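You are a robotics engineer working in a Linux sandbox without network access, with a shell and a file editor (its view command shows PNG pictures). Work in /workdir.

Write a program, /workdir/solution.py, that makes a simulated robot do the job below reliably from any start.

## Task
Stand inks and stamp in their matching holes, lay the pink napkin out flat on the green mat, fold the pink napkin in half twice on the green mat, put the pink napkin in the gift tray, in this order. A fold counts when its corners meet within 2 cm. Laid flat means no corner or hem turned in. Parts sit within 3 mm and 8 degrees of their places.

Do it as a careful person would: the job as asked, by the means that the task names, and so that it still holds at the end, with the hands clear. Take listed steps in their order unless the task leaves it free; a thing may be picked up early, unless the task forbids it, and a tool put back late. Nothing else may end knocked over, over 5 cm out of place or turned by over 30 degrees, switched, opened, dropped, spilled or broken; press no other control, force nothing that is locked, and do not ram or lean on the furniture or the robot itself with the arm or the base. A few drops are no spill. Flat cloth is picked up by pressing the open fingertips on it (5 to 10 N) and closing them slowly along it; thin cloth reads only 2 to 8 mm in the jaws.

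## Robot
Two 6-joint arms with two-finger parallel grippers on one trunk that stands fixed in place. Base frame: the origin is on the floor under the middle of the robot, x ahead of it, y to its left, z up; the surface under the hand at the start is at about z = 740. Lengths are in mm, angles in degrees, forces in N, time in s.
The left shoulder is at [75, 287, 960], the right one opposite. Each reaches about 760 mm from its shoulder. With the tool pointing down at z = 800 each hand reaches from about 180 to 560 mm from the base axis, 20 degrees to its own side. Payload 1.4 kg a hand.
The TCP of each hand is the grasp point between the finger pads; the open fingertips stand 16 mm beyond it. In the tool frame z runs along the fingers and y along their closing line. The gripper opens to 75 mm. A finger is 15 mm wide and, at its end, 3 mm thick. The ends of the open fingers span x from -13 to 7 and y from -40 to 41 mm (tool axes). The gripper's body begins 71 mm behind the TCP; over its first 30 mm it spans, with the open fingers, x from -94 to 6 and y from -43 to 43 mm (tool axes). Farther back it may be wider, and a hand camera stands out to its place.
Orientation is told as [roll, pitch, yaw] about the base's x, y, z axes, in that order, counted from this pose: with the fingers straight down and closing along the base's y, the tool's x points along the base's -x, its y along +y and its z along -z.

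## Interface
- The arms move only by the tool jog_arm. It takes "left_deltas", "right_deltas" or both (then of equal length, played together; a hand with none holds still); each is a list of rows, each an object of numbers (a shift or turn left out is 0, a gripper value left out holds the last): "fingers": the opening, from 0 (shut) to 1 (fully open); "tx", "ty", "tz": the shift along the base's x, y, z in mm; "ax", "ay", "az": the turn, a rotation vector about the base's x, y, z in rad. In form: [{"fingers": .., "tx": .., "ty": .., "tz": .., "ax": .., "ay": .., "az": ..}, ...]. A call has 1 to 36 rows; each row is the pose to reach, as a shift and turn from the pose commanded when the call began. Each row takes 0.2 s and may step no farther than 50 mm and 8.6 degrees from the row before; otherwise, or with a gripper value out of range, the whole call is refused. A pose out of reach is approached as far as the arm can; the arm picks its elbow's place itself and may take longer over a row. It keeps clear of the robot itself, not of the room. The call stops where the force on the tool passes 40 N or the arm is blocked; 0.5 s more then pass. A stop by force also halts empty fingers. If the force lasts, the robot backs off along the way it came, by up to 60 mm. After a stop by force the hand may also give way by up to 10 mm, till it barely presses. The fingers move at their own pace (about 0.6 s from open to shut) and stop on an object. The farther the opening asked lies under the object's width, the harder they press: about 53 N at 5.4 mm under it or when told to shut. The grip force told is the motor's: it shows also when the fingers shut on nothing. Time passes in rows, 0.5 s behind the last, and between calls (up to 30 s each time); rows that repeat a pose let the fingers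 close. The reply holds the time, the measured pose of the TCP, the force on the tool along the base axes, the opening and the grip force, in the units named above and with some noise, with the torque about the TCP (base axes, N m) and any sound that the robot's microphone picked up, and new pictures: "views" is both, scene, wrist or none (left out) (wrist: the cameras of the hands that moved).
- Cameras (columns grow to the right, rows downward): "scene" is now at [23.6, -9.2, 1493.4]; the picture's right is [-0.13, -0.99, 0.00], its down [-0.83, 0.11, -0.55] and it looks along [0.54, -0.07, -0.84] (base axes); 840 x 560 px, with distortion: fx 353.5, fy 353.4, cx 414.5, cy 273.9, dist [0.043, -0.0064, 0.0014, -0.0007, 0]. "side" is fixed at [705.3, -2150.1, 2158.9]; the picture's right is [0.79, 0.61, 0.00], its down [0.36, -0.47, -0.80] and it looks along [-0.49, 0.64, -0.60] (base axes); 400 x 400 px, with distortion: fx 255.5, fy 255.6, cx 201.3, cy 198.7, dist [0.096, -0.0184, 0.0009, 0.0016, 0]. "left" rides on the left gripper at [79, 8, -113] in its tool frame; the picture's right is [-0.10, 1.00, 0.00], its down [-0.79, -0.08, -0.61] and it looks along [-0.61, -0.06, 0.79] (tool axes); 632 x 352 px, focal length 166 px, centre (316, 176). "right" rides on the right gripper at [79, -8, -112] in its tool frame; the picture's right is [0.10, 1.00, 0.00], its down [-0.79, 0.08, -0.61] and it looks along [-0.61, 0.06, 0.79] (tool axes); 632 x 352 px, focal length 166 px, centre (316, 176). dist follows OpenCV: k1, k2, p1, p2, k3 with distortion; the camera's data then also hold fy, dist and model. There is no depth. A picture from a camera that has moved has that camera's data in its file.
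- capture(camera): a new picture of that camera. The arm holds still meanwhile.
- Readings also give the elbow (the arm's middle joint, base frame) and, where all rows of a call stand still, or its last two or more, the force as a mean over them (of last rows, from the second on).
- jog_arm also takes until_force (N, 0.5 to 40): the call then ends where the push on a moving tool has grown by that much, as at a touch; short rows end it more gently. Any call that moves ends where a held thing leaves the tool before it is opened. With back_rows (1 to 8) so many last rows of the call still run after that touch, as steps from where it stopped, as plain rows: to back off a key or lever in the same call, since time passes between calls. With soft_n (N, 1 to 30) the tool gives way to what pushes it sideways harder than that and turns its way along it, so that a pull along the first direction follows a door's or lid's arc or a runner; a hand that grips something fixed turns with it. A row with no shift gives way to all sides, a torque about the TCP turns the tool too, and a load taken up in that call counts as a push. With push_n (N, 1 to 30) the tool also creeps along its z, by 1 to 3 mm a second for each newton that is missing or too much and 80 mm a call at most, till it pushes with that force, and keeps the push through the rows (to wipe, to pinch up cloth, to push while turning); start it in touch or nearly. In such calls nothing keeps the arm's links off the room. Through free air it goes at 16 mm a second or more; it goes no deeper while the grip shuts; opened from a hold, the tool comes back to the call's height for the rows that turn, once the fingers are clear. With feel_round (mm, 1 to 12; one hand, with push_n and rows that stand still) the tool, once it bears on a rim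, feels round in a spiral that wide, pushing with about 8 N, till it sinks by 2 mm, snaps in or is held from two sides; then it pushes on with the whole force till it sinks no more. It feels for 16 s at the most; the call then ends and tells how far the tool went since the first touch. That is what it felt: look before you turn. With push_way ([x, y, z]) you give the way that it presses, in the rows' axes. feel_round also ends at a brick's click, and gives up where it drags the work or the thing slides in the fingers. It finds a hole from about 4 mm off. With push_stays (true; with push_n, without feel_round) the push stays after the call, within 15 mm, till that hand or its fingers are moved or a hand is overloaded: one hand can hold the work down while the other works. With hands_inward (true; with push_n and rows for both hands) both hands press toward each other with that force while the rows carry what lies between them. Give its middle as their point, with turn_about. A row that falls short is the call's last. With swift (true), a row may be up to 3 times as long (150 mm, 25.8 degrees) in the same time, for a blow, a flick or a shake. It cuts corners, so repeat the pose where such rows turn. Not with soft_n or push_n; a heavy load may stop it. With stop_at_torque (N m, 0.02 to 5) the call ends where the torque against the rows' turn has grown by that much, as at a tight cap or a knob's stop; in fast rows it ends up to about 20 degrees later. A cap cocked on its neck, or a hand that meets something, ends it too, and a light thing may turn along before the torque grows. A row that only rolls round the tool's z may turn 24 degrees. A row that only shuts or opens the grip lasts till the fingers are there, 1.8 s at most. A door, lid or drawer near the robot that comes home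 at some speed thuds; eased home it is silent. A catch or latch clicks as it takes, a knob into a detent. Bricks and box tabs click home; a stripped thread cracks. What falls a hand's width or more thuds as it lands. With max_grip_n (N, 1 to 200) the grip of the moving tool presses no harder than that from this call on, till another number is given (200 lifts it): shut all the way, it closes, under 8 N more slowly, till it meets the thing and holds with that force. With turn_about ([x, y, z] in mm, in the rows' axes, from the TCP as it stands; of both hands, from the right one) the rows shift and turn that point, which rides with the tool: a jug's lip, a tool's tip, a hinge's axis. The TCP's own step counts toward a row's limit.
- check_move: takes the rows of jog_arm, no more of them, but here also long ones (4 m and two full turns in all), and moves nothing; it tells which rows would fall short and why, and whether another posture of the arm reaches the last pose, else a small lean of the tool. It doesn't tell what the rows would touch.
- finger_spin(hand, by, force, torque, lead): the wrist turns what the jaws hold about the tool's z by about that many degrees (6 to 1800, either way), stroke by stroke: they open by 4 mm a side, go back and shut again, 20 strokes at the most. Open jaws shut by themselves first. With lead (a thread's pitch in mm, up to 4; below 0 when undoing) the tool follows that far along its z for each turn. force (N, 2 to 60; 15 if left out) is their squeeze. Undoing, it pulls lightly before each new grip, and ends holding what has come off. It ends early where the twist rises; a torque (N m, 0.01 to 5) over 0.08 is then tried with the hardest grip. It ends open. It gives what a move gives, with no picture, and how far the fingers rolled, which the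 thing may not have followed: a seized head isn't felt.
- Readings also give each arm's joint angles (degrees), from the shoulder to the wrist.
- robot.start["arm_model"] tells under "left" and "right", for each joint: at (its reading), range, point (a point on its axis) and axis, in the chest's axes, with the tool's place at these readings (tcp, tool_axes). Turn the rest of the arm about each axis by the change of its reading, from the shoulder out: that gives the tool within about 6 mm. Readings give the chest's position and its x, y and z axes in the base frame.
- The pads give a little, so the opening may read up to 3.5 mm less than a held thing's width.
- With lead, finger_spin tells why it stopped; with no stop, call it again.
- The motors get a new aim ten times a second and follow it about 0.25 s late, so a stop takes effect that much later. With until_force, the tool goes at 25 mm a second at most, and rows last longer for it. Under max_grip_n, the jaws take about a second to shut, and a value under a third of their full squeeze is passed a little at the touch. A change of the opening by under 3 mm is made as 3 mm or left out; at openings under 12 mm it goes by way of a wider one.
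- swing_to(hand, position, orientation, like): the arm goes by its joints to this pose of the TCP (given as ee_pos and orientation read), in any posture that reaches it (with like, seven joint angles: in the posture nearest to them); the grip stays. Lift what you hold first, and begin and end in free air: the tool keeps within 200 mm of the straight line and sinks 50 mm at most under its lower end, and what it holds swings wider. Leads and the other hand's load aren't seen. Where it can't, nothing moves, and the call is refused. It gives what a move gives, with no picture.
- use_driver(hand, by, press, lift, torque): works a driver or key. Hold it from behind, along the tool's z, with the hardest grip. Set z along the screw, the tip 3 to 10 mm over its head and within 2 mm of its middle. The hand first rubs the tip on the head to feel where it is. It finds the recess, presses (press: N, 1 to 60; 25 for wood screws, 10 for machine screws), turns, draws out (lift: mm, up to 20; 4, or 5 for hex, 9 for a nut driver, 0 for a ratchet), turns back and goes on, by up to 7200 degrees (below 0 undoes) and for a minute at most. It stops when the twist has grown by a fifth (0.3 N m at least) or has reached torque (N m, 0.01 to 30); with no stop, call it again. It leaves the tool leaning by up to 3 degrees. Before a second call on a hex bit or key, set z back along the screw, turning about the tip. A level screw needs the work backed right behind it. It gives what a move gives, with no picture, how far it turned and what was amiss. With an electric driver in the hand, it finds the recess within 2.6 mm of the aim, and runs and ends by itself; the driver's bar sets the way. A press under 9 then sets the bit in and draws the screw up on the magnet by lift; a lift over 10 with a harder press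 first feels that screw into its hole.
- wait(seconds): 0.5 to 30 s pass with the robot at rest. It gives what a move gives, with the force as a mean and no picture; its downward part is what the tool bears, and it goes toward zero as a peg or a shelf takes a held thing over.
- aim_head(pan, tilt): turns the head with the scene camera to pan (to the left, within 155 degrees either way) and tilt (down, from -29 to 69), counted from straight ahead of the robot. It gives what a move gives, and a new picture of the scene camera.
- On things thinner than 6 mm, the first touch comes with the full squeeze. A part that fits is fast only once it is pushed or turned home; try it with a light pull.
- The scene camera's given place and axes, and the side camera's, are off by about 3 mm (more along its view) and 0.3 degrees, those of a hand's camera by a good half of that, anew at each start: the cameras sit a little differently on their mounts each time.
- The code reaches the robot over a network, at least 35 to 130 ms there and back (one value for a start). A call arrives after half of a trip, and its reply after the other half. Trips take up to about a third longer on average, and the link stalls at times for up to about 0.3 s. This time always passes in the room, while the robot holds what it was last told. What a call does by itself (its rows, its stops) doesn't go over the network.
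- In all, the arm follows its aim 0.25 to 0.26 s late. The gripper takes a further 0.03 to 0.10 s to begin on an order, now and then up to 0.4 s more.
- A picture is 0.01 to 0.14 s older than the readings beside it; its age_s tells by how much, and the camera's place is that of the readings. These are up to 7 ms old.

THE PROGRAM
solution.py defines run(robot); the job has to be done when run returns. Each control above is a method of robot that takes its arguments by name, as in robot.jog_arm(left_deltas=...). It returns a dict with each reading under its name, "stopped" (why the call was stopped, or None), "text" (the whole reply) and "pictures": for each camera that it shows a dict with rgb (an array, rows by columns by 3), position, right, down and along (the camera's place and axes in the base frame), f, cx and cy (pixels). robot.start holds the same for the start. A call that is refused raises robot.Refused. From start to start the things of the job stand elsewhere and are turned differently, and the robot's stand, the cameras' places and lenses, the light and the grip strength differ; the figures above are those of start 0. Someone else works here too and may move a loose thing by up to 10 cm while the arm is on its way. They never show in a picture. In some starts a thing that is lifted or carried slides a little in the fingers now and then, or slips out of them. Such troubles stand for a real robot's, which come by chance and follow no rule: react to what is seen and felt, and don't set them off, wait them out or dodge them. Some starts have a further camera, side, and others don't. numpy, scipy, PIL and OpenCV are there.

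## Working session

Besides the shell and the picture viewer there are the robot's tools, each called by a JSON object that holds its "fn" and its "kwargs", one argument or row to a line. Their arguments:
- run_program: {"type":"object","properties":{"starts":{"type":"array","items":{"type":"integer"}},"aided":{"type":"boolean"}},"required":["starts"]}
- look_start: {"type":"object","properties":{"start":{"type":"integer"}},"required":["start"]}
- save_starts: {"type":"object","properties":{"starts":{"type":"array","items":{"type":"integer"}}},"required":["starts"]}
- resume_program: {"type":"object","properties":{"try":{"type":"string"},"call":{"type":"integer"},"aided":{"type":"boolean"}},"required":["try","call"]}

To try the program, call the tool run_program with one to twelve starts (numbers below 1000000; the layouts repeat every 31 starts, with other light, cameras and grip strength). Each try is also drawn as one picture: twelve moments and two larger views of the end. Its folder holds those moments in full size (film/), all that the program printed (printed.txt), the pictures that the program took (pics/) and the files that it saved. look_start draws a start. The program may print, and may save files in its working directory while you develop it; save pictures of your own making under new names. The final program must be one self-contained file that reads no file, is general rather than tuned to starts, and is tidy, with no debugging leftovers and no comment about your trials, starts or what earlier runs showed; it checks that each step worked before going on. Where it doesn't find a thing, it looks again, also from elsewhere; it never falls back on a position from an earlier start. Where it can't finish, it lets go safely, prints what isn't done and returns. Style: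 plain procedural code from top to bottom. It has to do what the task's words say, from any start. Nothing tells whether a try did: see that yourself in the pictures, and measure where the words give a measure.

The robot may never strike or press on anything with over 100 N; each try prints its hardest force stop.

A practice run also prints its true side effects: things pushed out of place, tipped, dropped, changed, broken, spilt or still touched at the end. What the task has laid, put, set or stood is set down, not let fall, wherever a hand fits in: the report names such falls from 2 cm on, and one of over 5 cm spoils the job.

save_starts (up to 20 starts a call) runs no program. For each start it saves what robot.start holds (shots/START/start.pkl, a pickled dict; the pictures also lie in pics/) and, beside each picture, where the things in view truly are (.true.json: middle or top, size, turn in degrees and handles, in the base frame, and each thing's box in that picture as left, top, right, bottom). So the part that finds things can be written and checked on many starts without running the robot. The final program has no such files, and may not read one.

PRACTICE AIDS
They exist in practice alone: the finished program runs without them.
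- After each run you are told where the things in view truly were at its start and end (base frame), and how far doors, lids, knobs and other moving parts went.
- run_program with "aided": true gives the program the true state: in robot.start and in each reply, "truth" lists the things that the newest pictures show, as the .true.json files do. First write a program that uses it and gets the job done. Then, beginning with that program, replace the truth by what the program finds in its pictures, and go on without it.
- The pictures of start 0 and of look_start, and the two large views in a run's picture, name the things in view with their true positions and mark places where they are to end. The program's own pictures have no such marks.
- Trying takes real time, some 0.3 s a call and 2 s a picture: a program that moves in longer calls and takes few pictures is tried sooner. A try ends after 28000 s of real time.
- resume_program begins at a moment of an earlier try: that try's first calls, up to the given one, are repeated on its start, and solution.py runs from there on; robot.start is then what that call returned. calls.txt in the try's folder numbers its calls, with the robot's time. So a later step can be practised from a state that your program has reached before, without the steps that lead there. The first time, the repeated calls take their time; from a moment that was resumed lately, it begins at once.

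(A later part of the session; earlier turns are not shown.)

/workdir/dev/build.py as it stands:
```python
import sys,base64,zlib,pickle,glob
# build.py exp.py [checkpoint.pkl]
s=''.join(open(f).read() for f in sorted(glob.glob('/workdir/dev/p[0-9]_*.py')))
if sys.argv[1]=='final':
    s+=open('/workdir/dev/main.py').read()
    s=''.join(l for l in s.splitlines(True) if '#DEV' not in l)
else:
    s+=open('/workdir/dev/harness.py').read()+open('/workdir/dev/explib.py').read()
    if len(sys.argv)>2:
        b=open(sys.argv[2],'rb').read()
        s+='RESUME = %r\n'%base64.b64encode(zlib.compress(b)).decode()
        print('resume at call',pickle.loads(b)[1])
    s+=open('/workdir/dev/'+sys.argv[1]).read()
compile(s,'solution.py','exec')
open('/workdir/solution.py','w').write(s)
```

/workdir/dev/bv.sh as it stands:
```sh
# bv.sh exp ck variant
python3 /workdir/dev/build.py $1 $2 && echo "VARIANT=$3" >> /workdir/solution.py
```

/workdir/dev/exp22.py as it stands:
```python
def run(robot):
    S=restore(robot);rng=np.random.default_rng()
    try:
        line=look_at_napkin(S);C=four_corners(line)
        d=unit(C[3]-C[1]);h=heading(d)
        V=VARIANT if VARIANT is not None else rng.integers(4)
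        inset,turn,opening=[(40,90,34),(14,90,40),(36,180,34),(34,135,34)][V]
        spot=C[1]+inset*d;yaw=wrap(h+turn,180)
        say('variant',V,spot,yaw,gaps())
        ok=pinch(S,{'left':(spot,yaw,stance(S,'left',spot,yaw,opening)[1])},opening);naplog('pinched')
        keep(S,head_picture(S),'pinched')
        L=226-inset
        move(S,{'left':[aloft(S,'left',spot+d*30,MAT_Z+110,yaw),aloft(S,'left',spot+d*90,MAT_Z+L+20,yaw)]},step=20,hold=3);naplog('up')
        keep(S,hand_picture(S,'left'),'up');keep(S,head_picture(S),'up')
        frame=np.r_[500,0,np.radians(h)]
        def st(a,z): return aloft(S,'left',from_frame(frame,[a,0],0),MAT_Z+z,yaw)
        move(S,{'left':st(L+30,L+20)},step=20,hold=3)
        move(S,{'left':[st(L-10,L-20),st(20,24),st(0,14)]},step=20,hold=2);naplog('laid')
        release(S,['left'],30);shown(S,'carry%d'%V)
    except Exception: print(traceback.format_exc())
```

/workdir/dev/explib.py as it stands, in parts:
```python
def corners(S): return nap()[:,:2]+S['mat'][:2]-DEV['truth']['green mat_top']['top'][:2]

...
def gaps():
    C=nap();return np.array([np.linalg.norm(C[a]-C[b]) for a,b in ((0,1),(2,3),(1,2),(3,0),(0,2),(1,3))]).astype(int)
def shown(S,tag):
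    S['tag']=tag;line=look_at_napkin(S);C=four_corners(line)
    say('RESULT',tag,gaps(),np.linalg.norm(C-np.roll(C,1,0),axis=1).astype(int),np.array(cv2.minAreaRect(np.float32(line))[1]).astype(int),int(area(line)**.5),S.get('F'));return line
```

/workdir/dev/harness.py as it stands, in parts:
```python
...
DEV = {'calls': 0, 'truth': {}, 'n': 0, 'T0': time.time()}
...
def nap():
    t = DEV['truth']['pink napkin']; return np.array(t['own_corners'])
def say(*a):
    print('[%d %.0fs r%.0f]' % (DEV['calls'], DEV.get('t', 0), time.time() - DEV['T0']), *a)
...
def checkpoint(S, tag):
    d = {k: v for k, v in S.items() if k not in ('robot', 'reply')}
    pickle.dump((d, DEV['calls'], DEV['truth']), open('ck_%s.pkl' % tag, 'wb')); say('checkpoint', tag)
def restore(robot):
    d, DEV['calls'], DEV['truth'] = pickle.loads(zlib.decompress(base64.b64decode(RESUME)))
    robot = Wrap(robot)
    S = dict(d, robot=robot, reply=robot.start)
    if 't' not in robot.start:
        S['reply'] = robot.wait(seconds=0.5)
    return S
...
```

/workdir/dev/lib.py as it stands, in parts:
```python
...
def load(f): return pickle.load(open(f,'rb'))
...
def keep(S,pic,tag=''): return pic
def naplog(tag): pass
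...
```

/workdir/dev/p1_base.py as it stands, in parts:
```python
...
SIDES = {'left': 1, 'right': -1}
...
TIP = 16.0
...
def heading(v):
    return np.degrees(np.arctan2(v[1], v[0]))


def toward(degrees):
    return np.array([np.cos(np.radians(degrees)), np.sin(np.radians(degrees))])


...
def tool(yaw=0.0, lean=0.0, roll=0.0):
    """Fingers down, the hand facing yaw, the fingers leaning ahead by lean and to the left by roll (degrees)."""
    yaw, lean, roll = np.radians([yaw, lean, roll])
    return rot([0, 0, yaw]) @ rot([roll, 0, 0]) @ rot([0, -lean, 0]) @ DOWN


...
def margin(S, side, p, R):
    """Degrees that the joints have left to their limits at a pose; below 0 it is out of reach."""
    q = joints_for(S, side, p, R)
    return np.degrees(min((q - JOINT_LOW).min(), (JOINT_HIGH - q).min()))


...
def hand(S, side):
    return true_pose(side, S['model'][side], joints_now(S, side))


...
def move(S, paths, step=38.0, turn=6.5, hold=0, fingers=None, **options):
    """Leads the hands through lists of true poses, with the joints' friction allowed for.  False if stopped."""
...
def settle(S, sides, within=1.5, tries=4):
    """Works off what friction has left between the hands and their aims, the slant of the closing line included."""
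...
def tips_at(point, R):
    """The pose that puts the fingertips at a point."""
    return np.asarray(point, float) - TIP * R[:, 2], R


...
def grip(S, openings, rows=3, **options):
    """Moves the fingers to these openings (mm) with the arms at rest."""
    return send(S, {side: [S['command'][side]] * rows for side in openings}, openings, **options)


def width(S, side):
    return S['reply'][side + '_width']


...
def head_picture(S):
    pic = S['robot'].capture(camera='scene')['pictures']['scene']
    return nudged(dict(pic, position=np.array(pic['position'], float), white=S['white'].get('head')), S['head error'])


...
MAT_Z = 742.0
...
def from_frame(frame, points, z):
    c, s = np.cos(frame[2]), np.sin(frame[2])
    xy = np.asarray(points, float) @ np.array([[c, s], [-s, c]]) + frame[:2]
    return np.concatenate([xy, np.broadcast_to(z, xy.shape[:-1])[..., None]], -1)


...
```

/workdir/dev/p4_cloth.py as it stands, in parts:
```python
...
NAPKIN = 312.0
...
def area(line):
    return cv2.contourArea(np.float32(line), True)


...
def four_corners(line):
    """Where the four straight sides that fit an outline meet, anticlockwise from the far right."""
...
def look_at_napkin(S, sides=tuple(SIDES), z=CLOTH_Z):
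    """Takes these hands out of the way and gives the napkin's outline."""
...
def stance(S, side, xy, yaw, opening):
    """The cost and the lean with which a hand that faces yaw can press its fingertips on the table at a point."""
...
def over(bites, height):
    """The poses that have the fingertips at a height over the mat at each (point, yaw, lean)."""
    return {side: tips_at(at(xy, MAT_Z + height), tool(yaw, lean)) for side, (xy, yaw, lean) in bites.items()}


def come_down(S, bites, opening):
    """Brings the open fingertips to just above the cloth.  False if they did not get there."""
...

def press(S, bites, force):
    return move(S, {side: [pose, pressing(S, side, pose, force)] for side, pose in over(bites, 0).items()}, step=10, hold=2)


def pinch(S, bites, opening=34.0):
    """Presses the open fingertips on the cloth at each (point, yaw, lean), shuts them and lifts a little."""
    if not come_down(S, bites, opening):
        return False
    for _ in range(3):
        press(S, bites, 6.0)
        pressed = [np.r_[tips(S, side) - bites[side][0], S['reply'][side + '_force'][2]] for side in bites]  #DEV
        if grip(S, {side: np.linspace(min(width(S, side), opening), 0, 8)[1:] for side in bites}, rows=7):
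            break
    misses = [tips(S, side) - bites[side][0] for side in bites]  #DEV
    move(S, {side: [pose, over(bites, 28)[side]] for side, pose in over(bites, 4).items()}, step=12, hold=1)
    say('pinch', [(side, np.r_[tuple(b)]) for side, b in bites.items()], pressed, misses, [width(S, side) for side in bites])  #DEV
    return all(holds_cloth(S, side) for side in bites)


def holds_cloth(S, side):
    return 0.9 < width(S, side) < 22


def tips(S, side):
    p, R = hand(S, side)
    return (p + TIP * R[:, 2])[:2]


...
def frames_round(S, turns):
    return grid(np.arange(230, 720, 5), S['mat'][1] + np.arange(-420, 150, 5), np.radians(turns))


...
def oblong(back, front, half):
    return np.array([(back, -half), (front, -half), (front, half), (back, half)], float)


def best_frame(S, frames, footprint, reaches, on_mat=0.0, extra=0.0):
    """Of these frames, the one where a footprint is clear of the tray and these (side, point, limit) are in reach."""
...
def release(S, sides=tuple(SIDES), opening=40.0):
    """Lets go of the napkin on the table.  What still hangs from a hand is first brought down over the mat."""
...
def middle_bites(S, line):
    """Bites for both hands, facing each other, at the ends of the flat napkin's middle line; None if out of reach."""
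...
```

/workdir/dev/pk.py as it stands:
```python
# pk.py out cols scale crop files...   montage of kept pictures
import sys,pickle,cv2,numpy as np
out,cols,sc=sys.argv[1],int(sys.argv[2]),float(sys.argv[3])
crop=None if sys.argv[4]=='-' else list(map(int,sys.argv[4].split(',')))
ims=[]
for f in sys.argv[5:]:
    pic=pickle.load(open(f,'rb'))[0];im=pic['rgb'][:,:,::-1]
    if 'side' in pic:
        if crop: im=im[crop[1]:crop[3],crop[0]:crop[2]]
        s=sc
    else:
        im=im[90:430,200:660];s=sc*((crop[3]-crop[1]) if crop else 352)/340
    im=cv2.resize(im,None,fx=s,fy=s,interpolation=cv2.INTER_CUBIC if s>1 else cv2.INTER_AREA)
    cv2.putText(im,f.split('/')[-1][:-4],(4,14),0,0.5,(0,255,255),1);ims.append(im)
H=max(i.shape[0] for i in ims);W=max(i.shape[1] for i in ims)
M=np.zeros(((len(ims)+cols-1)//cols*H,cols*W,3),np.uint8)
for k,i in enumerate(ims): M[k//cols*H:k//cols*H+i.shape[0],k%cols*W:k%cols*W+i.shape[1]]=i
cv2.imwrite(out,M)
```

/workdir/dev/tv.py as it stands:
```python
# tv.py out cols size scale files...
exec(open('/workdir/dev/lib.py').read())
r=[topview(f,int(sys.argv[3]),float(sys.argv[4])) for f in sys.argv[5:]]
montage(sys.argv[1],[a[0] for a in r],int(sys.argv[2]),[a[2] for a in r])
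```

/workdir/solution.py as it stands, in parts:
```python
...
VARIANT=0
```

{"fn": "resume_program", "kwargs": {
  "try": "025_start2",
  "call": 431,
  "aided": true
}}

```text
start 2: the program ran to its end; ended at 751 s after 23 calls; force stops 0; side effects: none; picture: runs/031_start2/film.png
truly, at the start (base frame, mm): gift tray middle [388.0, 220.0, 754.0], turned -149.0 degrees; blue ink bottle middle [219.0, -226.0, 769.0], turned 35.0 degrees; red ink bottle middle [311.0, -356.0, 769.0], turned 108.0 degrees; yellow ink bottle middle [404.0, -383.0, 769.0], turned -34.0 degrees; green ink bottle middle [259.0, -396.0, 769.0], turned 0.0 degrees; snowflake stamp middle [424.0, -454.0, 767.0], turned 18.0 degrees; pink napkin middle [561.0, -326.0, 756.0], its own corners [[530.0, -233.0, 744.0], [513.0, -313.0, 741.0], [552.0, -492.0, 741.0], [644.0, -270.0, 741.0]], 32% lying open; green mat top [425.0, -100.0, 742.0], turned -90.0 degrees; gift tray top [405.0, 194.0, 746.0], turned -149.0 degrees
truly, at the end (base frame, mm): gift tray middle [377.0, 218.0, 754.0], turned -144.0 degrees; blue ink bottle middle [380.0, 351.0, 773.0], turned -173.0 degrees; red ink bottle middle [348.0, 328.0, 773.0], turned -107.0 degrees; yellow ink bottle middle [317.0, 305.0, 773.0], turned 114.0 degrees; green ink bottle middle [285.0, 282.0, 773.0], turned 155.0 degrees; snowflake stamp middle [252.0, 258.0, 771.0], turned -178.0 degrees; pink napkin middle [425.0, -34.0, 753.0], its own corners [[302.0, -38.0, 743.0], [302.0, -12.0, 748.0], [360.0, -87.0, 746.0], [356.0, -99.0, 743.0]], 25% lying open; green mat top [425.0, -100.0, 742.0], turned -90.0 degrees; gift tray top [395.0, 193.0, 746.0], turned -144.0 degrees; green album page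 middle [347.0, -615.0, 755.0], turned -87.0 degrees
[432 700s r3] fold2 open 0.27 top 764.0 [[290, -122, 743], [279, -109, 743], [263, -118, 747], [271, -124, 743]] 
[432 700s r3] variant 0 [393.2   0.2] -45.22112801590046 [17 10 18 19 27 17]
stopped: stopped in row 6 (left hand): the held thing left the tool; the commanded pose is now the measured one
[443 733s r88] pinch [('left', array([393.2,   0.2, -45.2,   3. ]))] [array([ 3.8,  0.9, 12.6])] [array([3.5, 0.7])] [1.8]
[443 733s r88] pinched open 0.24 top 781.0 [[291, -121, 743], [279, -109, 743], [272, -104, 752], [275, -121, 743]] 
[445 736s r103] up open 0.12 top 952.0 [[279, -32, 762], [270, -44, 765], [320, -45, 782], [324, -44, 766]] 
[449 744s r127] laid open 0.23 top 775.0 [[305, -36, 749], [309, -26, 756], [364, -85, 750], [357, -98, 743]] 
[454 751s r140] carry0 open 0.25 top 778.0 [[302, -38, 743], [302, -12, 748], [360, -87, 746], [356, -99, 743]] 
[454 751s r140] RESULT carry0 [ 26  13  94  81  75 102] [249 168 177 122] [149 220] 154 {'taut': 4, 'opening': 36, 'drag': 35, 'inset': 4, 'turn': 0}
```

```bash
cd /workdir; python3 dev/tv.py /tmp/a.png 3 440 0.8 runs/031_start2/p*head_pinched* runs/031_start2/p*head_up* runs/031_start2/p*carry*; python3 dev/pk.py /tmp/b.png 1 1.25 - runs/031_start2/p*left_up*; python3 -c "
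import cv2,numpy as np
a=cv2.imread('/tmp/a.png');b=cv2.imread('/tmp/b.png');b=cv2.resize(b,(int(b.shape[1]*440/b.shape[0]),440));cv2.imwrite('/tmp/a.png',np.hstack([a,b]))"; sh dev/bv.sh exp22.py runs/025_start2/ck_twice.pkl 2
```

```text
resume at call 431
```

View /tmp/a.png

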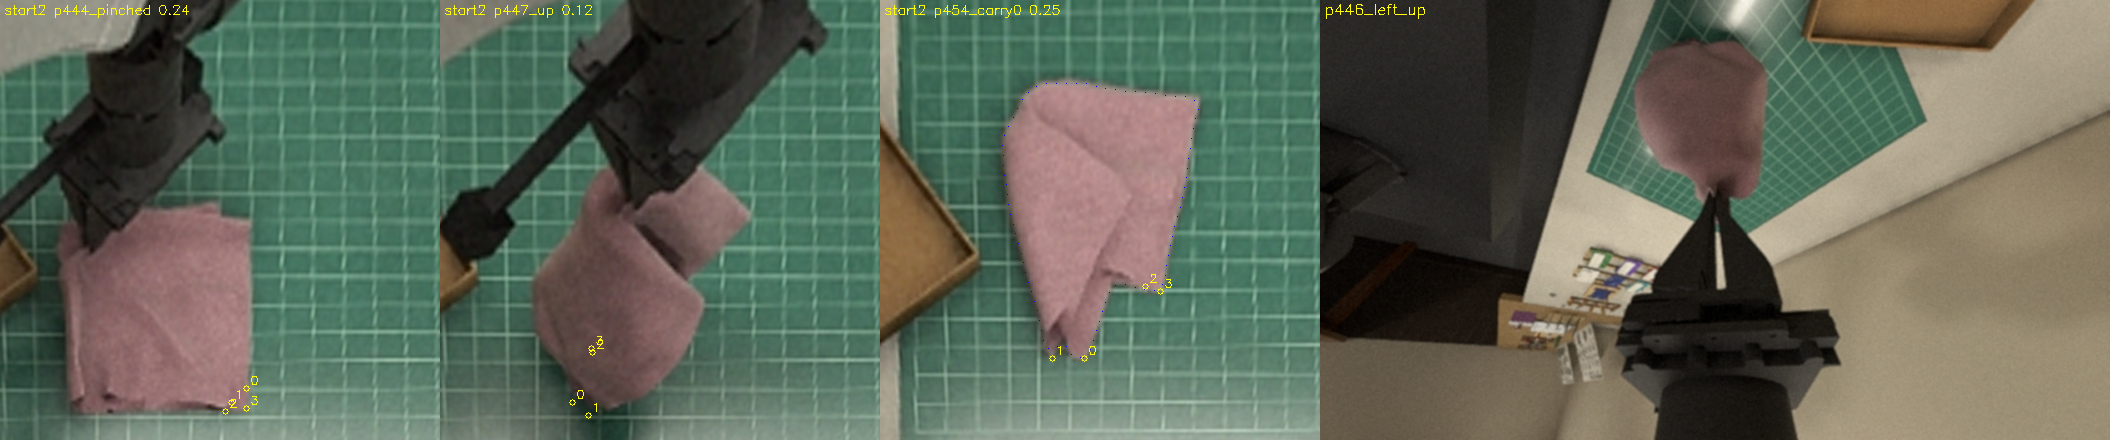

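```bash
cd /workdir; python3 - <<'E'
s=open('dev/p4_cloth.py').read()
s=s.replace("def pinch(S, bites, opening=34.0):","def pinch(S, bites, opening=34.0, force=6.0):").replace("press(S, bites, 6.0)","press(S, bites, force)")
open('dev/p4_cloth.py','w').write(s)
E
cat > dev/exp23.py <<'E'
def run(robot):
    S=restore(robot);rng=np.random.default_rng(VARIANT)
    try:
        line=look_at_napkin(S)
        for k in range(16):
            C=corners(S);force=[6,14,3,24][k%4];opening=[34,46][k//4%2]
            spot=np.array([C[:,0].max()+20,C[:,1].mean()+rng.uniform(-30,30)])
            b={'right':(spot,0,stance(S,'right',spot,0,opening)[1])}
            before=nap();pinch(S,b,opening,force);d=nap()-before
            move(S,over(b,60),step=12,hold=1);e=nap()-before;w=width(S,'right')
            move(S,over(b,8),step=12,hold=1);press(S,b,force)
            grip(S,{'right':np.linspace(0,opening+6,8)[1:]},rows=7);move(S,over(b,40),step=14,hold=1)
            say('PINCH',force,opening,'w',w,'shift',d[:,1],'lifted',e[:,1],'after',(nap()-before)[:,1],gaps()[:2])
            if gaps()[:2].max()>30: break
        shown(S,'end')
    except Exception: print(traceback.format_exc())
    print(' \n'*1100)
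E
sh dev/bv.sh exp23.py runs/024_start2/ck_once0.pkl 0; python3 dev/mock.py runs/024_start2/ck_once0.pkl runs/024_start2/p398* | head -5
```

```text
resume at call 398
[399 0s r0] fold1 open 0.5 top 754.0 [[361, 33, 745], [357, 32, 748], [352, -275, 747], [360, -279, 743]] 
[408 14s r0] pinch [('right', array([ 380.8, -113.5,    0. ,    3. ]))] [array([-12.9, -10. ,   0. ])] [array([-12.9, -10. ])] [1.5]
[413 22s r0] PINCH 6 34 w 1.5 shift [0. 0. 0. 0.] lifted [0. 0. 0. 0.] after [0. 0. 0. 0.] [5 9]
[421 33s r0] pinch [('right', array([ 380.8, -135.6,    0. ,    3. ]))] [array([-18.2, -16.1,   0. ])] [array([-18.2, -16.1])] [1.5]
[426 42s r0] PINCH 14 34 w 1.5 shift [0. 0. 0. 0.] lifted [0. 0. 0. 0.] after [0. 0. 0. 0.] [5 9]
```

{"fn": "resume_program", "kwargs": {
  "try": "024_start2",
  "call": 398,
  "aided": true
}}

```text
start 2: the program ran to its end; ended at 681 s after 19 calls; force stops 0; side effects: none; picture: runs/032_start2/film.png
truly, at the start (base frame, mm): gift tray middle [388.0, 220.0, 754.0], turned -149.0 degrees; blue ink bottle middle [219.0, -226.0, 769.0], turned 35.0 degrees; red ink bottle middle [311.0, -356.0, 769.0], turned 108.0 degrees; yellow ink bottle middle [404.0, -383.0, 769.0], turned -34.0 degrees; green ink bottle middle [259.0, -396.0, 769.0], turned 0.0 degrees; snowflake stamp middle [424.0, -454.0, 767.0], turned 18.0 degrees; pink napkin middle [561.0, -326.0, 756.0], its own corners [[530.0, -233.0, 744.0], [513.0, -313.0, 741.0], [552.0, -492.0, 741.0], [644.0, -270.0, 741.0]], 32% lying open; green mat top [425.0, -100.0, 742.0], turned -90.0 degrees; gift tray top [405.0, 194.0, 746.0], turned -149.0 degrees
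truly, at the end (base frame, mm): gift tray middle [377.0, 218.0, 754.0], turned -144.0 degrees; blue ink bottle middle [380.0, 351.0, 773.0], turned -173.0 degrees; red ink bottle middle [348.0, 328.0, 773.0], turned -107.0 degrees; yellow ink bottle middle [317.0, 305.0, 773.0], turned 114.0 degrees; green ink bottle middle [285.0, 282.0, 773.0], turned 155.0 degrees; snowflake stamp middle [252.0, 258.0, 771.0], turned -178.0 degrees; pink napkin middle [419.0, -121.0, 746.0], its own corners [[358.0, 30.0, 745.0], [338.0, 4.0, 744.0], [312.0, -223.0, 745.0], [355.0, -275.0, 743.0]], 49% lying open; green mat top [425.0, -100.0, 742.0], turned -90.0 degrees; gift tray top [395.0, 193.0, 746.0], turned -144.0 degrees; green album page middle [347.0, -615.0, 755.0], turned -87.0 degrees
5.   3.] after [ -3. -28.  52.   4.] [32 67]
[417 681s r97] end open 0.49 top 762.0 [[358, 30, 745], [338, 4, 744], [312, -223, 745], [355, -275, 743]] 
[417 681s r97] RESULT end [ 32  67 228 305 257 279] [171 317 158 297] [319 181] 220 {'taut': 4, 'opening': 36, 'drag': 35, 'inset': 4, 'turn': 0}
```

```bash
cd /workdir; grep -v '^ *$' runs/032_start2/printed.txt | cut -c1-220
```

```text
[399 644s r2] fold1 open 0.5 top 754.0 [[361, 33, 745], [357, 32, 748], [352, -275, 747], [360, -279, 743]] 
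stopped: stopped in row 6 (right hand): the held thing left the tool; the commanded pose is now the measured one
[410 668s r70] pinch [('right', array([ 380.8, -113.5,    0. ,    3. ]))] [array([-0.1,  0. , 13.5])] [array([-0.1,  0.4])] [1.5]
[415 678s r93] PINCH 6 34 w 1.5 shift [ -4. -17.  32.   3.] lifted [ -4. -34.  45.   3.] after [ -3. -28.  52.   4.] [32 67]
[417 681s r97] end open 0.49 top 762.0 [[358, 30, 745], [338, 4, 744], [312, -223, 745], [355, -275, 743]] 
[417 681s r97] RESULT end [ 32  67 228 305 257 279] [171 317 158 297] [319 181] 220 {'taut': 4, 'opening': 36, 'drag': 35, 'inset': 4, 'turn': 0}
```

```bash
cd /workdir; grep -c "held thing left" runs/02[4-9]*/printed.txt runs/030*/printed.txt; grep -v '^ *$' runs/025_start2/printed.txt | cut -c1-200; cat > dev/exp23.py <<'E'
def run(robot):
    S=restore(robot);rng=np.random.default_rng(VARIANT)
    try:
        line=look_at_napkin(S)
        for k in range(16):
            C=corners(S);force=[0.5,14,2,24,6,30,0.0,9][k%8];opening=34
            spot=np.array([C[:,0].max()+[20,40][k//8],C[:,1].mean()+rng.uniform(-30,30)])
            b={'right':(spot,0,stance(S,'right',spot,0,opening)[1])}
            come_down(S,b,opening);press(S,b,force);f=S['reply']['right_force'][2];z=hand(S,'right')[0][2]-TIP
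            before=nap();grip(S,{'right':np.linspace(opening,8,7)[1:]},rows=8);d=nap()-before;w=width(S,'right')
            grip(S,{'right':np.linspace(8,opening,7)[1:]},rows=8);move(S,over(b,40),step=14,hold=1)
            say('PINCH',force,f,round(z,1),'w',w,'shift',d[:,1],'after',(nap()-before)[:,1],gaps()[:2])
            if gaps()[:2].max()>30: break
        shown(S,'end')
    except Exception: print(traceback.format_exc())
    print(' \n'*1100)
E
sh dev/bv.sh exp23.py runs/024_start2/ck_once0.pkl 0
```

```text
runs/024_start11/printed.txt:6
runs/024_start16/printed.txt:8
runs/024_start2/printed.txt:5
runs/024_start4/printed.txt:5
runs/024_start5/printed.txt:0
runs/024_start7/printed.txt:11
runs/025_start2/printed.txt:0
runs/026_start2/printed.txt:1
runs/027_start2/printed.txt:0
runs/028_start2/printed.txt:0
runs/029_start2/printed.txt:0
runs/030_start2/printed.txt:0
[399 644s r692] fold1 open 0.5 top 754.0 [[361, 33, 745], [357, 32, 748], [352, -275, 747], [360, -279, 743]] 
[399 644s r692] RESULT fold1 [  5   9 307 312 308 311] [158 317 160 313] [320 160] 223 {'taut': 4, 'opening': 36, 'drag': 35, 'inset': 4, 'turn': 0}
[408 659s r727] pinch [('right', array([ 495. , -122.3,   -0.1,    3. ]))] [array([-2.8, -0.9, 10.4])] [array([-3.3,  1. ])] [1.8]
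[420 683s r829] pinch [('left', array([ 375.7, -122.2,   -0.1,   15. ]))] [array([-0.9,  1.6, 11.1])] [array([-1.7,  1.3])] [2.6]
[422 685s r841] fold again right [345.   15.5  -1.6] 59.62822326582144
[424 689s r860] up run 226 wider 0 open 0.09 top 926.0 [[281, -180, 771], [270, -180, 787], [261, -233, 780], [270, -223, 773]] 
[426 692s r879] laid open 0.26 top 770.0 [[289, -123, 743], [278, -110, 743], [259, -120, 747], [267, -125, 743]] 
[431 700s r900] fold2 open 0.27 top 764.0 [[290, -122, 743], [279, -109, 743], [263, -118, 747], [271, -124, 743]] 
[431 700s r900] RESULT fold2 [17 10 18 19 27 17] [175 161 150 159] [162 172] 160 {'taut': 4, 'opening': 36, 'drag': 35, 'inset': 4, 'turn': 0}
[431 700s r900] checkpoint twice
resume at call 398
```

{"fn": "resume_program", "kwargs": {
  "try": "024_start2",
  "call": 398,
  "aided": true
}}

```text
start 2: the program ran to its end; ended at 870 s after 141 calls; force stops 0; side effects: none; picture: runs/033_start2/film.png
truly, at the start (base frame, mm): gift tray middle [388.0, 220.0, 754.0], turned -149.0 degrees; blue ink bottle middle [219.0, -226.0, 769.0], turned 35.0 degrees; red ink bottle middle [311.0, -356.0, 769.0], turned 108.0 degrees; yellow ink bottle middle [404.0, -383.0, 769.0], turned -34.0 degrees; green ink bottle middle [259.0, -396.0, 769.0], turned 0.0 degrees; snowflake stamp middle [424.0, -454.0, 767.0], turned 18.0 degrees; pink napkin middle [561.0, -326.0, 756.0], its own corners [[530.0, -233.0, 744.0], [513.0, -313.0, 741.0], [552.0, -492.0, 741.0], [644.0, -270.0, 741.0]], 32% lying open; green mat top [425.0, -100.0, 742.0], turned -90.0 degrees; gift tray top [405.0, 194.0, 746.0], turned -149.0 degrees
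truly, at the end (base frame, mm): gift tray middle [377.0, 218.0, 754.0], turned -144.0 degrees; blue ink bottle middle [380.0, 351.0, 773.0], turned -173.0 degrees; red ink bottle middle [348.0, 328.0, 773.0], turned -107.0 degrees; yellow ink bottle middle [317.0, 305.0, 773.0], turned 114.0 degrees; green ink bottle middle [285.0, 282.0, 773.0], turned 155.0 degrees; snowflake stamp middle [252.0, 258.0, 771.0], turned -178.0 degrees; pink napkin middle [404.0, -133.0, 746.0], its own corners [[332.0, 10.0, 745.0], [321.0, -1.0, 747.0], [325.0, -259.0, 747.0], [338.0, -271.0, 743.0]], 44% lying open; green mat top [425.0, -100.0, 742.0], turned -90.0 degrees; gift tray top [395.0, 193.0, 746.0], turned -144.0 degrees; green album page middle [347.0, -615.0, 755.0], turned -87.0 degrees
  5.  0.] after [-3. -2.  4.  0.] [15 18]
[539 870s r439] end open 0.44 top 768.0 [[332, 10, 745], [321, -1, 747], [325, -259, 747], [338, -271, 743]] 
[539 870s r439] RESULT end [ 15  18 258 281 269 270] [155 287 159 281] [165 290] 211 {'taut': 4, 'opening': 36, 'drag': 35, 'inset': 4, 'turn': 0}
```

```bash
cd /workdir; grep -v '^ *$' runs/033_start2/printed.txt | cut -c1-220
```

```text
[399 644s r2] fold1 open 0.5 top 754.0 [[361, 33, 745], [357, 32, 748], [352, -275, 747], [360, -279, 743]] 
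[409 660s r12] PINCH 0.5 3.1 749.1 w 7.7 shift [0. 0. 0. 0.] after [0. 0. 0. 0.] [5 9]
stopped: stopped in row 2 (right hand): the held thing left the tool; the commanded pose is now the measured one
[418 677s r37] PINCH 14 18.9 740.9 w 24.2 shift [-7. -7.  4.  4.] after [-9. -9. 10. 10.] [ 5 10]
[425 689s r58] PINCH 2 8.2 741.9 w 7.3 shift [-2. -4.  6.  6.] after [-2. -3.  5.  5.] [6 9]
[434 703s r80] PINCH 24 29.5 740.0 w 9.0 shift [-5. -7.  1.  2.] after [-4. -6.  0.  1.] [7 7]
stopped: stopped in row 7 (right hand): the held thing left the tool; the commanded pose is now the measured one
[440 713s r103] PINCH 6 13.5 741.6 w 7.3 shift [ -7. -12.  -5.  -4.] after [ 2. -1. -5. -4.] [8 7]
stopped: stopped in row 3 (right hand): the held thing left the tool; the commanded pose is now the measured one
[449 731s r155] PINCH 30 32.9 735.8 w 19.8 shift [-1. -3. -1. -1.] after [ 3. -1. -2. -1.] [12  7]
[458 744s r180] PINCH 0.0 1.2 746.1 w 7.5 shift [0. 0. 0. 0.] after [ 0.  0.  0. -1.] [11  7]
[467 757s r217] PINCH 9 17.5 741.4 w 8.6 shift [-8. -8.  0. -1.] after [-5. -5.  1. -1.] [8 9]
[476 769s r244] PINCH 0.5 3.8 748.9 w 7.5 shift [ 0. -2.  0.  0.] after [ 0. -1.  0.  0.] [9 9]
stopped: stopped in row 7 (right hand): the held thing left the tool; the commanded pose is now the measured one
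[485 788s r295] PINCH 14 22.1 740.8 w 6.8 shift [ -4. -13.  -1.   0.] after [ 0. -5. -1.  0.] [14  8]
[494 802s r322] PINCH 2 3.8 744.7 w 7.5 shift [ 3.  3. -1.  0.] after [ 5. 10.  0.  0.] [ 8 10]
[502 816s r348] PINCH 24 29.8 738.8 w 8.8 shift [-6. -4.  8.  2.] after [-6. -4.  5.  0.] [ 8 12]
[511 829s r373] PINCH 6 11.3 741.4 w 7.7 shift [ -2. -11.  -1.   0.] after [ 2. -5. -1.  0.] [16 12]
stopped: stopped in row 2 (right hand): the held thing left the tool; the commanded pose is now the measured one
[519 841s r394] PINCH 30 33.6 735.8 w 24.2 shift [ 0. -1.  0.  0.] after [-6. -6.  2. -1.] [16 14]
[528 854s r411] PINCH 0.0 2.0 750.5 w 8.1 shift [0. 0. 0. 0.] after [0. 0. 0. 0.] [16 14]
[537 867s r436] PINCH 9 18.0 740.7 w 9.9 shift [-4. -3.  5.  0.] after [-3. -2.  4.  0.] [15 18]
[539 870s r439] end open 0.44 top 768.0 [[332, 10, 745], [321, -1, 747], [325, -259, 747], [338, -271, 743]] 
[539 870s r439] RESULT end [ 15  18 258 281 269 270] [155 287 159 281] [165 290] 211 {'taut': 4, 'opening': 36, 'drag': 35, 'inset': 4, 'turn': 0}
```

```bash
cd /workdir; python3 - <<'E'
import pickle,glob
for f in sorted(glob.glob('runs/025_start2/p*.pkl')):
    pic,T,H,W,m=pickle.load(open(f,'rb'));print(f[-16:],T['pink napkin']['own_corners'],T['pink napkin']['top_z'])
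E
python3 dev/tv.py /tmp/a.png 2 600 0.7 runs/025_start2/p411* runs/025_start2/p421*
```

```text
9_head_fold1.pkl [[361.0, 33.0, 745.0], [357.0, 32.0, 748.0], [352.0, -275.0, 747.0], [360.0, -279.0, 743.0]] 754.0
1_head_first.pkl [[375.0, 27.0, 745.0], [373.0, 23.0, 748.0], [373.0, -263.0, 748.0], [380.0, -269.0, 743.0]] 769.0
_head_second.pkl [[368.0, 17.0, 744.0], [357.0, 1.0, 748.0], [367.0, -258.0, 748.0], [374.0, -263.0, 743.0]] 783.0
26_head_laid.pkl [[289.0, -123.0, 743.0], [278.0, -110.0, 743.0], [259.0, -120.0, 747.0], [267.0, -125.0, 743.0]] 770.0
1_head_fold2.pkl [[290.0, -122.0, 743.0], [279.0, -109.0, 743.0], [263.0, -118.0, 747.0], [271.0, -124.0, 743.0]] 764.0
```

View /tmp/a.png

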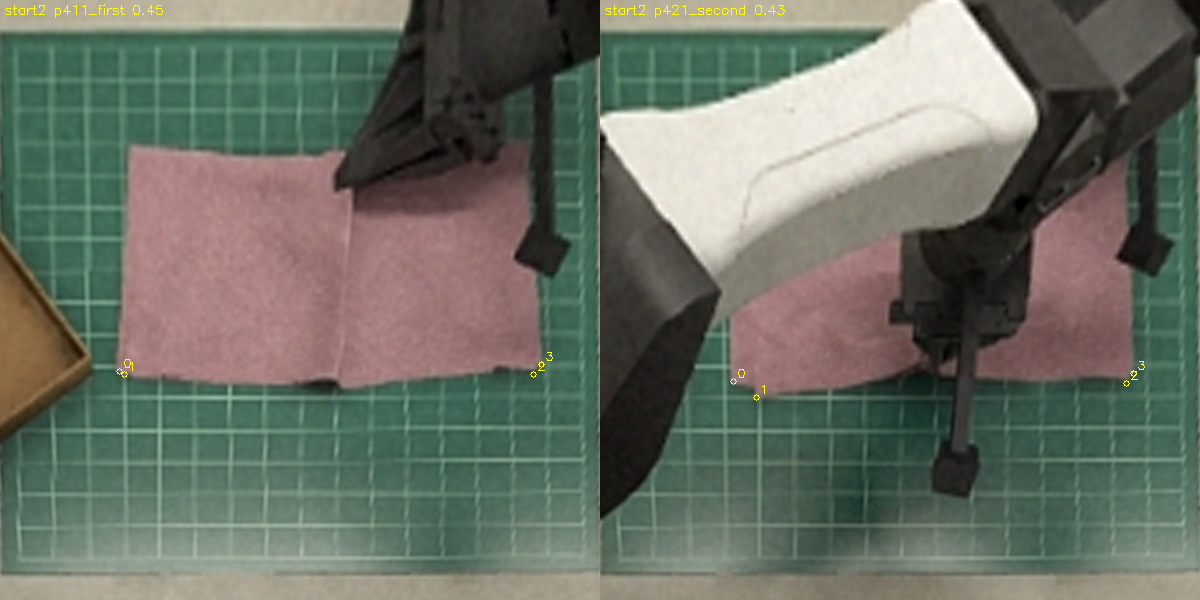

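```bash
cd /workdir; cp dev/p5_fold.py dev/old_p5.py; python3 - <<'E'
s=open('dev/p4_cloth.py').read()
old=s[s.index("    for _ in range(3):\n        press(S, bites, force)"):s.index("    misses = [tips(S, side)")]
new='''    for _ in range(3):
        press(S, bites, force)
        pressed = [np.r_[tips(S, side) - bites[side][0], S['reply'][side + '_force'][2]] for side in bites]  #DEV
        steps = {side: np.maximum(width(S, side) - opening / 7 * np.arange(1, 8), 0) for side in bites}
        if grip(S, {side: np.where(step < 4, 0, step) for side, step in steps.items()}, rows=7):
            break
'''
s=s.replace(old,new)
open('dev/p4_cloth.py','w').write(s)
E
cat > dev/p5_fold.py <<'E'


# ---------------------------------------------------------------- folding the napkin and putting it in the tray

HANG = NAPKIN / 2 + 18
DESCENT = ((202, HANG), (142, HANG - 36), (30, 24), (0, 12))


def strung(S, frame, ahead, height, holds):
    """Poses of both hands abreast in a frame, with the fingers trailing along its x as far as reach demands.

    holds gives each hand's (y in the frame, yaw in the frame, lean, roll).
    """
    poses = {}
    for side, (aside, turn, lean, roll) in holds.items():
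        point, yaw = from_frame(frame, [ahead, aside], MAT_Z + height), np.degrees(frame[2]) + turn
        poses[side] = max((tips_at(point, tool(yaw, lean, roll - np.sign(turn) * more)) for more in range(0, 61, 4)),
                          key=lambda pose: min(margin(S, side, *pose), 6))
    return poses


def sweep(S, stages, **options):
    """Leads both hands through these poses.  False if they were stopped or lost the napkin."""
    return (move(S, {side: [poses[side] for poses in stages] for side in SIDES}, **options)
            and all(holds_cloth(S, side) for side in SIDES))


def abreast(left, right):
    """The frame that has these points on its y axis, and half their distance."""
    return np.r_[(left + right) / 2, np.radians(heading(left - right) - 90)], np.linalg.norm(left - right) / 2


def swing_over(S, start, frame, holds, later, descent=DESCENT):
    """Carries the hanging napkin from one frame to where its descent begins in another, changing to the later holds."""
    ahead, height = descent[0]
    goal = np.r_[from_frame(frame, [ahead, 0], 0)[:2], frame[2]]
    stages = []
    for share in np.linspace(0, 1, 7):
        now = {side: np.add(holds[side], np.subtract(later[side], holds[side]) * [share, share, share, 0]) for side in SIDES}
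        stages.append(strung(S, start + (goal - start) * share, 0, height, now))
    return sweep(S, stages + [strung(S, frame, ahead, height, later)], step=26, turn=5, hold=3)


def lay_doubled(S, frame, holds, descent=DESCENT):
    """Lays the hanging napkin down so that it trails from the frame's origin along its x."""
    settle(S, SIDES, 4, 1)
    naplog('hanging')  #DEV
    path = np.array(descent, float)
    path = np.vstack([path[1], (path[1] + path[2]) / 2, path[2:]])
    return sweep(S, [strung(S, frame, ahead, height, holds) for ahead, height in path], step=26, hold=2)


def fold_once(S, line):
    """Lifts the flat napkin along its middle line and lays it down doubled, the fold toward the robot."""
    bites = middle_bites(S, line)
    start, half = abreast(bites['left'][0], bites['right'][0])
    holds = {side: (sign * (half + 6), -90 * sign, bites[side][2], 0) for side, sign in SIDES.items()}
    frames = frames_round(S, [0])
    frame = best_frame(S, frames, oblong(-5, 200, 160), [], 4.0, np.hypot(frames[:, 0] - 330, frames[:, 1]) / 5)
    say('fold once', frame, half)  #DEV
    return (pinch(S, bites) and sweep(S, [strung(S, start, 0, HANG, holds)], step=26)
            and swing_over(S, start, frame, holds, holds) and lay_doubled(S, frame, holds))


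def fold_again(S, line):
    """Lifts the doubled napkin along its short middle line, turns it and lays it down in four layers.

    The left hand pinches the fold, which raises a ridge, and rolls aside; the right hand takes the ridge's open end.
    """
    F = S['F']  #DEV
    corners = four_corners(line)
    far, near = (corners[0] + corners[1]) / 2, (corners[2] + corners[3]) / 2
    yaw = heading(far - near)
    far, near = far - F['far'] * toward(yaw), near + F['near'] * toward(yaw)
    start, half = abreast(near, far)
    start[2] = np.radians(yaw + 90)
    leans = {'left': stance(S, 'left', near, yaw, 34)[1], 'right': stance(S, 'right', far, yaw, 34)[1]}
    if not pinch(S, {'left': (near, yaw, leans['left'])}):
        return False
    holds = {'left': (half, -90, leans['left'], -52), 'right': (-half, -90, leans['right'], 0)}
    move(S, {'left': strung(S, start, 0, F['h1'], holds)['left']}, hold=1)
    settle(S, ['left'], 2, 2)
    naplog('first')  #DEV
    keep(S, head_picture(S), 'first')  #DEV
    bite = {'right': (far, yaw, leans['right'])}
    if not come_down(S, bite, F['opening']):
        return False
    move(S, over(bite, F['h2']), step=8, hold=1)
    settle(S, ['right'], 1.5, 2)
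    grip(S, {'right': np.linspace(F['opening'], 0, 6)[1:]}, rows=6)
    naplog('second %.1f' % width(S, 'right'))  #DEV
    keep(S, head_picture(S), 'second')  #DEV
    if not sweep(S, [strung(S, start, 0, height, holds) for height in (F['h1'] + 10, HANG)], step=22):
        return False
    naplog('up')  #DEV
    later = {'left': (half + F['taut'], -90, 38, 0), 'right': (-half - F['taut'], -90, -15, 0)}
    frames = frames_round(S, [10])
    frame = best_frame(S, frames, oblong(-5, 200, 85), [], 4.0, np.hypot(frames[:, 0] - 330, frames[:, 1] + 110) / 5)
    say('fold again', frame, half)  #DEV
    return swing_over(S, start, frame, holds, later) and lay_doubled(S, frame, later)
E
cat > dev/exp24.py <<'E'
def run(robot):
    S=restore(robot);S['F']=dict(dict(far=24,near=20,h1=30,h2=4,opening=40,taut=3),**VARIANT)
    try:
        line=look_at_napkin(S)
        if area(line)>70000:
            ok=fold_once(S,line);naplog('laid %s'%ok);release(S,opening=30);line=shown(S,'fold1');checkpoint(S,'once')
        ok=fold_again(S,line);naplog('laid %s'%ok);keep(S,head_picture(S),'laid');release(S,opening=30);line=shown(S,'fold2');checkpoint(S,'twice')
    except Exception: print(traceback.format_exc())
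    print(' \n'*1100)
E
sh dev/bv.sh exp24.py runs/024_start2/ck_flat0.pkl '{}'; V=1 python3 dev/mock.py runs/024_start2/ck_flat0.pkl runs/024_start2/p380* runs/024_start2/p398* | grep -v '^ *$' | cut -c1-170
```

```text
resume at call 380
[381 0s r0] pull open 0.98 top 749.0 [[584, 23, 743], [274, 24, 747], [266, -281, 748], [581, -290, 749]] 
[381 0s r0] fold once [ 390.  -124.5    0. ] 136.44804179521276
    left 19 [425.   8. 795.] [-41.  62. -40. -19.  -6. -52.] 34.0
    right 21 [ 420. -274.  801.] [  9.  33.  10. -39.   4.  79.] 34.0
    left 2 [434.  10. 779.] [-40.  61. -35. -26.  -4. -51.] 34.0
    right 2 [ 417. -272.  767.] [  8.  36.  13. -46.   6.  78.] 34.0
    left 3 [423.  12. 732.] [-41.  65. -33. -30.  -5. -52.] 34.0
    right 3 [ 416. -274.  739.] [  9.  40.  14. -51.   5.  79.] 34.0
    left 2 [438.   7. 764.] [-40.  62. -35. -29.  -4. -51.] 34.0
    right 2 [ 430. -270.  760.] [  8.  38.  13. -49.   6.  78.] 34.0
    left 2 [426.  10. 739.] [-41.  65. -33. -30.  -5. -52.] 34.0
    right 2 [ 418. -273.  743.] [  9.  40.  14. -50.   5.  79.] 34.0
    left 2 [438.   7. 764.] [-40.  62. -35. -29.  -4. -51.] 34.0
    right 2 [ 430. -270.  760.] [  8.  38.  13. -49.   6.  78.] 34.0
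    left 6 [413.  16. 703.] [-41.  68. -31. -33.  -6. -52.] 34.0
    right 6 [ 404. -268.  717.] [  9.  43.  16. -53.   7.  79.] 34.0
    left 7 [413.  16. 703.] [-41.  68. -31. -33.  -6. -52.] 1.5
    right 7 [ 404. -268.  717.] [  9.  43.  16. -53.   7.  79.] 1.5
    left 6 [440.   6. 789.] [-40.  60. -36. -26.  -4. -51.] 1.5
    right 6 [ 433. -274.  783.] [  8.  35.  12. -46.   4.  77.] 1.5
[391 20s r0] pinch [('left', array([430.2,   4.4, -90.2,   3. ])), ('right', array([ 429.2, -268.5,   89.8,    3. ]))] [array([-18.5,   8.4,   0. ]), array([-19.7,   3.5,
    left 6 [434.  13. 933.] [-42.  47. -45. -10.   1. -50.] 1.5
    right 6 [ 427. -277.  927.] [  7.  24.  -6. -17.   6.  80.] 1.5
    left 17 [603.  22. 900.] [-35.  61. -53. -38.  16. -63.] 1.5
    right 17 [ 595. -276.  902.] [  6.  53. -47. -19.   2.  81.] 1.5
    left 2 [593.  19. 917.] [-36.  58. -52. -36.  14. -62.] 1.5
    right 2 [ 585. -269.  918.] [  7.  50. -45. -18.   4.  80.] 1.5
[394 27s r0] hanging open 0.98 top 749.0 [[584, 23, 743], [274, 24, 747], [266, -281, 748], [581, -290, 749]] 
    left 16 [391.  17. 763.] [-43.  51. -13. -40.  -5. -49.] 1.5
    right 16 [ 384. -266.  758.] [ 10.  30.  26. -55.   6.  76.] 1.5
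[395 31s r0] laid True open 0.98 top 749.0 [[584, 23, 743], [274, 24, 747], [266, -281, 748], [581, -290, 749]] 
    left 2 [396.  23. 741.] [-42.  55. -15. -40.  -4. -50.] 1.5
    right 2 [ 389. -272.  744.] [ 10.  34.  24. -56.   5.  78.] 1.5
    left 3 [396.  23. 741.] [-42.  55. -15. -40.  -4. -50.] 30.0
    right 3 [ 389. -272.  744.] [ 10.  34.  24. -56.   5.  78.] 30.0
    left 3 [394.  15. 828.] [-43.  46. -20. -28.  -5. -49.] 30.0
    right 3 [ 391. -266.  822.] [ 10.  23.  20. -42.   6.  77.] 30.0
    left 22 [ 280.  295. 1122.] [  1. -24.  -1. -10.  -4.  -2.] 30.0
    right 22 [ 277. -399. 1117.] [-26. -20.  -2. -11.   2.  -3.] 30.0
[400 39s r0] fold1 open 0.98 top 749.0 [[584, 23, 743], [274, 24, 747], [266, -281, 748], [581, -290, 749]] 
[400 39s r0] RESULT fold1 [310 315 305 313 439 439] [157 317 160 313] [320 160] 223 {'far': 24, 'near': 20, 'h1': 30, 'h2': 4, 'opening': 40, 'taut': 3}
[400 39s r0] checkpoint once
    left 16 [ 374. -119.  807.] [-52.  69. -58. -18.   8.  50.] 34.0
    left 2 [ 381. -115.  785.] [-52.  67. -49. -26.  10.  49.] 34.0
    left 3 [ 368. -110.  730.] [-52.  72. -46. -31.   9.  50.] 34.0
    left 2 [ 383. -117.  765.] [-52.  68. -47. -30.  10.  49.] 34.0
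    left 2 [ 370. -112.  738.] [-52.  71. -46. -31.   9.  50.] 34.0
    left 2 [ 383. -117.  765.] [-52.  68. -47. -30.  10.  49.] 34.0
    left 6 [356. -91. 698.] [-52.  74. -44. -31.   9.  50.] 34.0
    left 7 [356. -91. 698.] [-52.  74. -44. -31.   9.  50.] 1.5
    left 7 [ 381. -121.  791.] [-52.  67. -50. -27.   9.  49.] 1.5
[409 54s r0] pinch [('left', array([ 375.8, -122. ,   -0.1,   15. ], dtype=float32))] [array([-19.9,  23.8,   0. ])] [array([-19.9,  23.8])] [1.5]
    left 10 [ 371. -111.  762.] [ -40.   48.   21. -115.  -28.   57.] 1.5
    left 2 [ 382. -120.  781.] [ -40.   46.   19. -114.  -26.   56.] 1.5
    left 2 [ 371. -111.  760.] [ -40.   48.   21. -115.  -28.   57.] 1.5
[412 58s r0] first open 0.98 top 749.0 [[584, 23, 743], [274, 24, 747], [266, -281, 748], [581, -290, 749]] 
    right 15 [ 485. -124.  804.] [ 20.  62. -43. -18.   2. -22.] 40.0
    right 2 [ 486. -132.  766.] [ 19.  64. -38. -25.   1. -23.] 40.0
    right 3 [ 487. -125.  751.] [ 19.  65. -35. -29.   2. -22.] 40.0
    right 2 [ 493. -129.  757.] [ 19.  65. -37. -28.   1. -23.] 40.0
    right 2 [ 488. -125.  752.] [ 19.  65. -36. -29.   2. -22.] 40.0
    right 2 [ 493. -129.  757.] [ 19.  65. -37. -28.   1. -23.] 40.0
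    right 2 [ 483. -127.  736.] [ 19.  66. -35. -30.   2. -22.] 40.0
    right 2 [ 497. -128.  761.] [ 19.  64. -37. -29.   1. -23.] 40.0
    right 2 [ 483. -127.  737.] [ 19.  66. -35. -30.   2. -22.] 40.0
    right 6 [ 483. -127.  737.] [ 19.  66. -35. -30.   2. -22.] 1.5
[423 72s r0] second 1.5 open 0.98 top 749.0 [[584, 23, 743], [274, 24, 747], [266, -281, 748], [581, -290, 749]] 
    left 9 [ 380. -119.  929.] [-40.  26.  13. -88. -26.  56.] 1.5
    right 9 [ 493. -126.  940.] [ 11.  49. -45. -12.  26. -16.] 1.5
[425 74s r0] up open 0.98 top 749.0 [[584, 23, 743], [274, 24, 747], [266, -281, 748], [581, -290, 749]] 
[425 74s r0] fold again [ 330.  -109.5    0.2] 57.642265
    left 29 [525.  -8. 927.] [-27.  51. -46. -30. -31. -49.] 1.5
    right 29 [ 542. -138.  931.] [  7.  50. -43. -13.  18. -91.] 1.5
    left 2 [519. -15. 909.] [-27.  54. -48. -29. -32. -48.] 1.5
    right 2 [ 541. -139.  911.] [  8.  53. -45. -12.  17. -90.] 1.5
[427 82s r0] hanging open 0.98 top 749.0 [[584, 23, 743], [274, 24, 747], [266, -281, 748], [581, -290, 749]] 
    left 15 [321. -45. 759.] [-47.  33.  30. -95. -21. -29.] 1.5
    right 15 [ 342. -173.  762.] [  6.  28.  36. -62.  17. -89.] 1.5
[428 85s r0] laid True open 0.98 top 749.0 [[584, 23, 743], [274, 24, 747], [266, -281, 748], [581, -290, 749]] 
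    left 2 [323. -47. 744.] [-46.  36.  29. -96. -23. -30.] 1.5
    right 2 [ 345. -168.  750.] [  7.  32.  35. -64.  18. -90.] 1.5
    left 3 [323. -47. 744.] [-46.  36.  29. -96. -23. -30.] 30.0
    right 3 [ 345. -168.  750.] [  7.  32.  35. -64.  18. -90.] 30.0
    left 3 [326. -50. 825.] [-47.  24.  25. -82. -22. -29.] 30.0
    right 3 [ 349. -173.  824.] [  6.  19.  31. -48.  17. -89.] 30.0
    left 16 [ 283.  299. 1119.] [  1. -23.  -1. -10.  -3.  -3.] 30.0
    right 16 [ 279. -395. 1117.] [-26. -20.  -2. -11.   3.  -1.] 30.0
[434 93s r1] fold2 open 0.98 top 749.0 [[584, 23, 743], [274, 24, 747], [266, -281, 748], [581, -290, 749]] 
[434 93s r1] RESULT fold2 [310 315 305 313 439 439] [157 317 160 313] [320 160] 223 {'far': 24, 'near': 20, 'h1': 30, 'h2': 4, 'opening': 40, 'taut': 3}
[434 93s r1] checkpoint twice
```

{"fn": "resume_program", "kwargs": {
  "try": "024_start2",
  "call": 380,
  "aided": true
}}

```text
start 2: the program ran to its end; ended at 701 s after 52 calls; force stops 0; side effects: none; picture: runs/034_start2/film.png
truly, at the start (base frame, mm): gift tray middle [388.0, 220.0, 754.0], turned -149.0 degrees; blue ink bottle middle [219.0, -226.0, 769.0], turned 35.0 degrees; red ink bottle middle [311.0, -356.0, 769.0], turned 108.0 degrees; yellow ink bottle middle [404.0, -383.0, 769.0], turned -34.0 degrees; green ink bottle middle [259.0, -396.0, 769.0], turned 0.0 degrees; snowflake stamp middle [424.0, -454.0, 767.0], turned 18.0 degrees; pink napkin middle [561.0, -326.0, 756.0], its own corners [[530.0, -233.0, 744.0], [513.0, -313.0, 741.0], [552.0, -492.0, 741.0], [644.0, -270.0, 741.0]], 32% lying open; green mat top [425.0, -100.0, 742.0], turned -90.0 degrees; gift tray top [405.0, 194.0, 746.0], turned -149.0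 degrees
truly, at the end (base frame, mm): gift tray middle [377.0, 218.0, 754.0], turned -144.0 degrees; blue ink bottle middle [380.0, 351.0, 773.0], turned -173.0 degrees; red ink bottle middle [348.0, 328.0, 773.0], turned -107.0 degrees; yellow ink bottle middle [317.0, 305.0, 773.0], turned 114.0 degrees; green ink bottle middle [285.0, 282.0, 773.0], turned 155.0 degrees; snowflake stamp middle [252.0, 258.0, 771.0], turned -178.0 degrees; pink napkin middle [385.0, -105.0, 748.0], its own corners [[462.0, -183.0, 743.0], [475.0, -164.0, 743.0], [467.0, -170.0, 743.0], [413.0, -161.0, 743.0]], 25% lying open; green mat top [425.0, -100.0, 742.0], turned -90.0 degrees; gift tray top [395.0, 193.0, 746.0], turned -144.0 degrees; green album page middle [347.0, -615.0, 755.0], turned -87.0 degrees
[432 701s r262] fold2 open 0.25 top 779.0 [[462, -183, 743], [475, -164, 743], [467, -170, 743], [413, -161, 743]] 
[432 701s r262] RESULT fold2 [23 54 10 53 13 62] [153 154 163 154] [171 157] 154 {'far': 24, 'near': 20, 'h1': 30, 'h2': 4, 'opening': 40, 'taut': 3}
[432 701s r262] checkpoint twice
```

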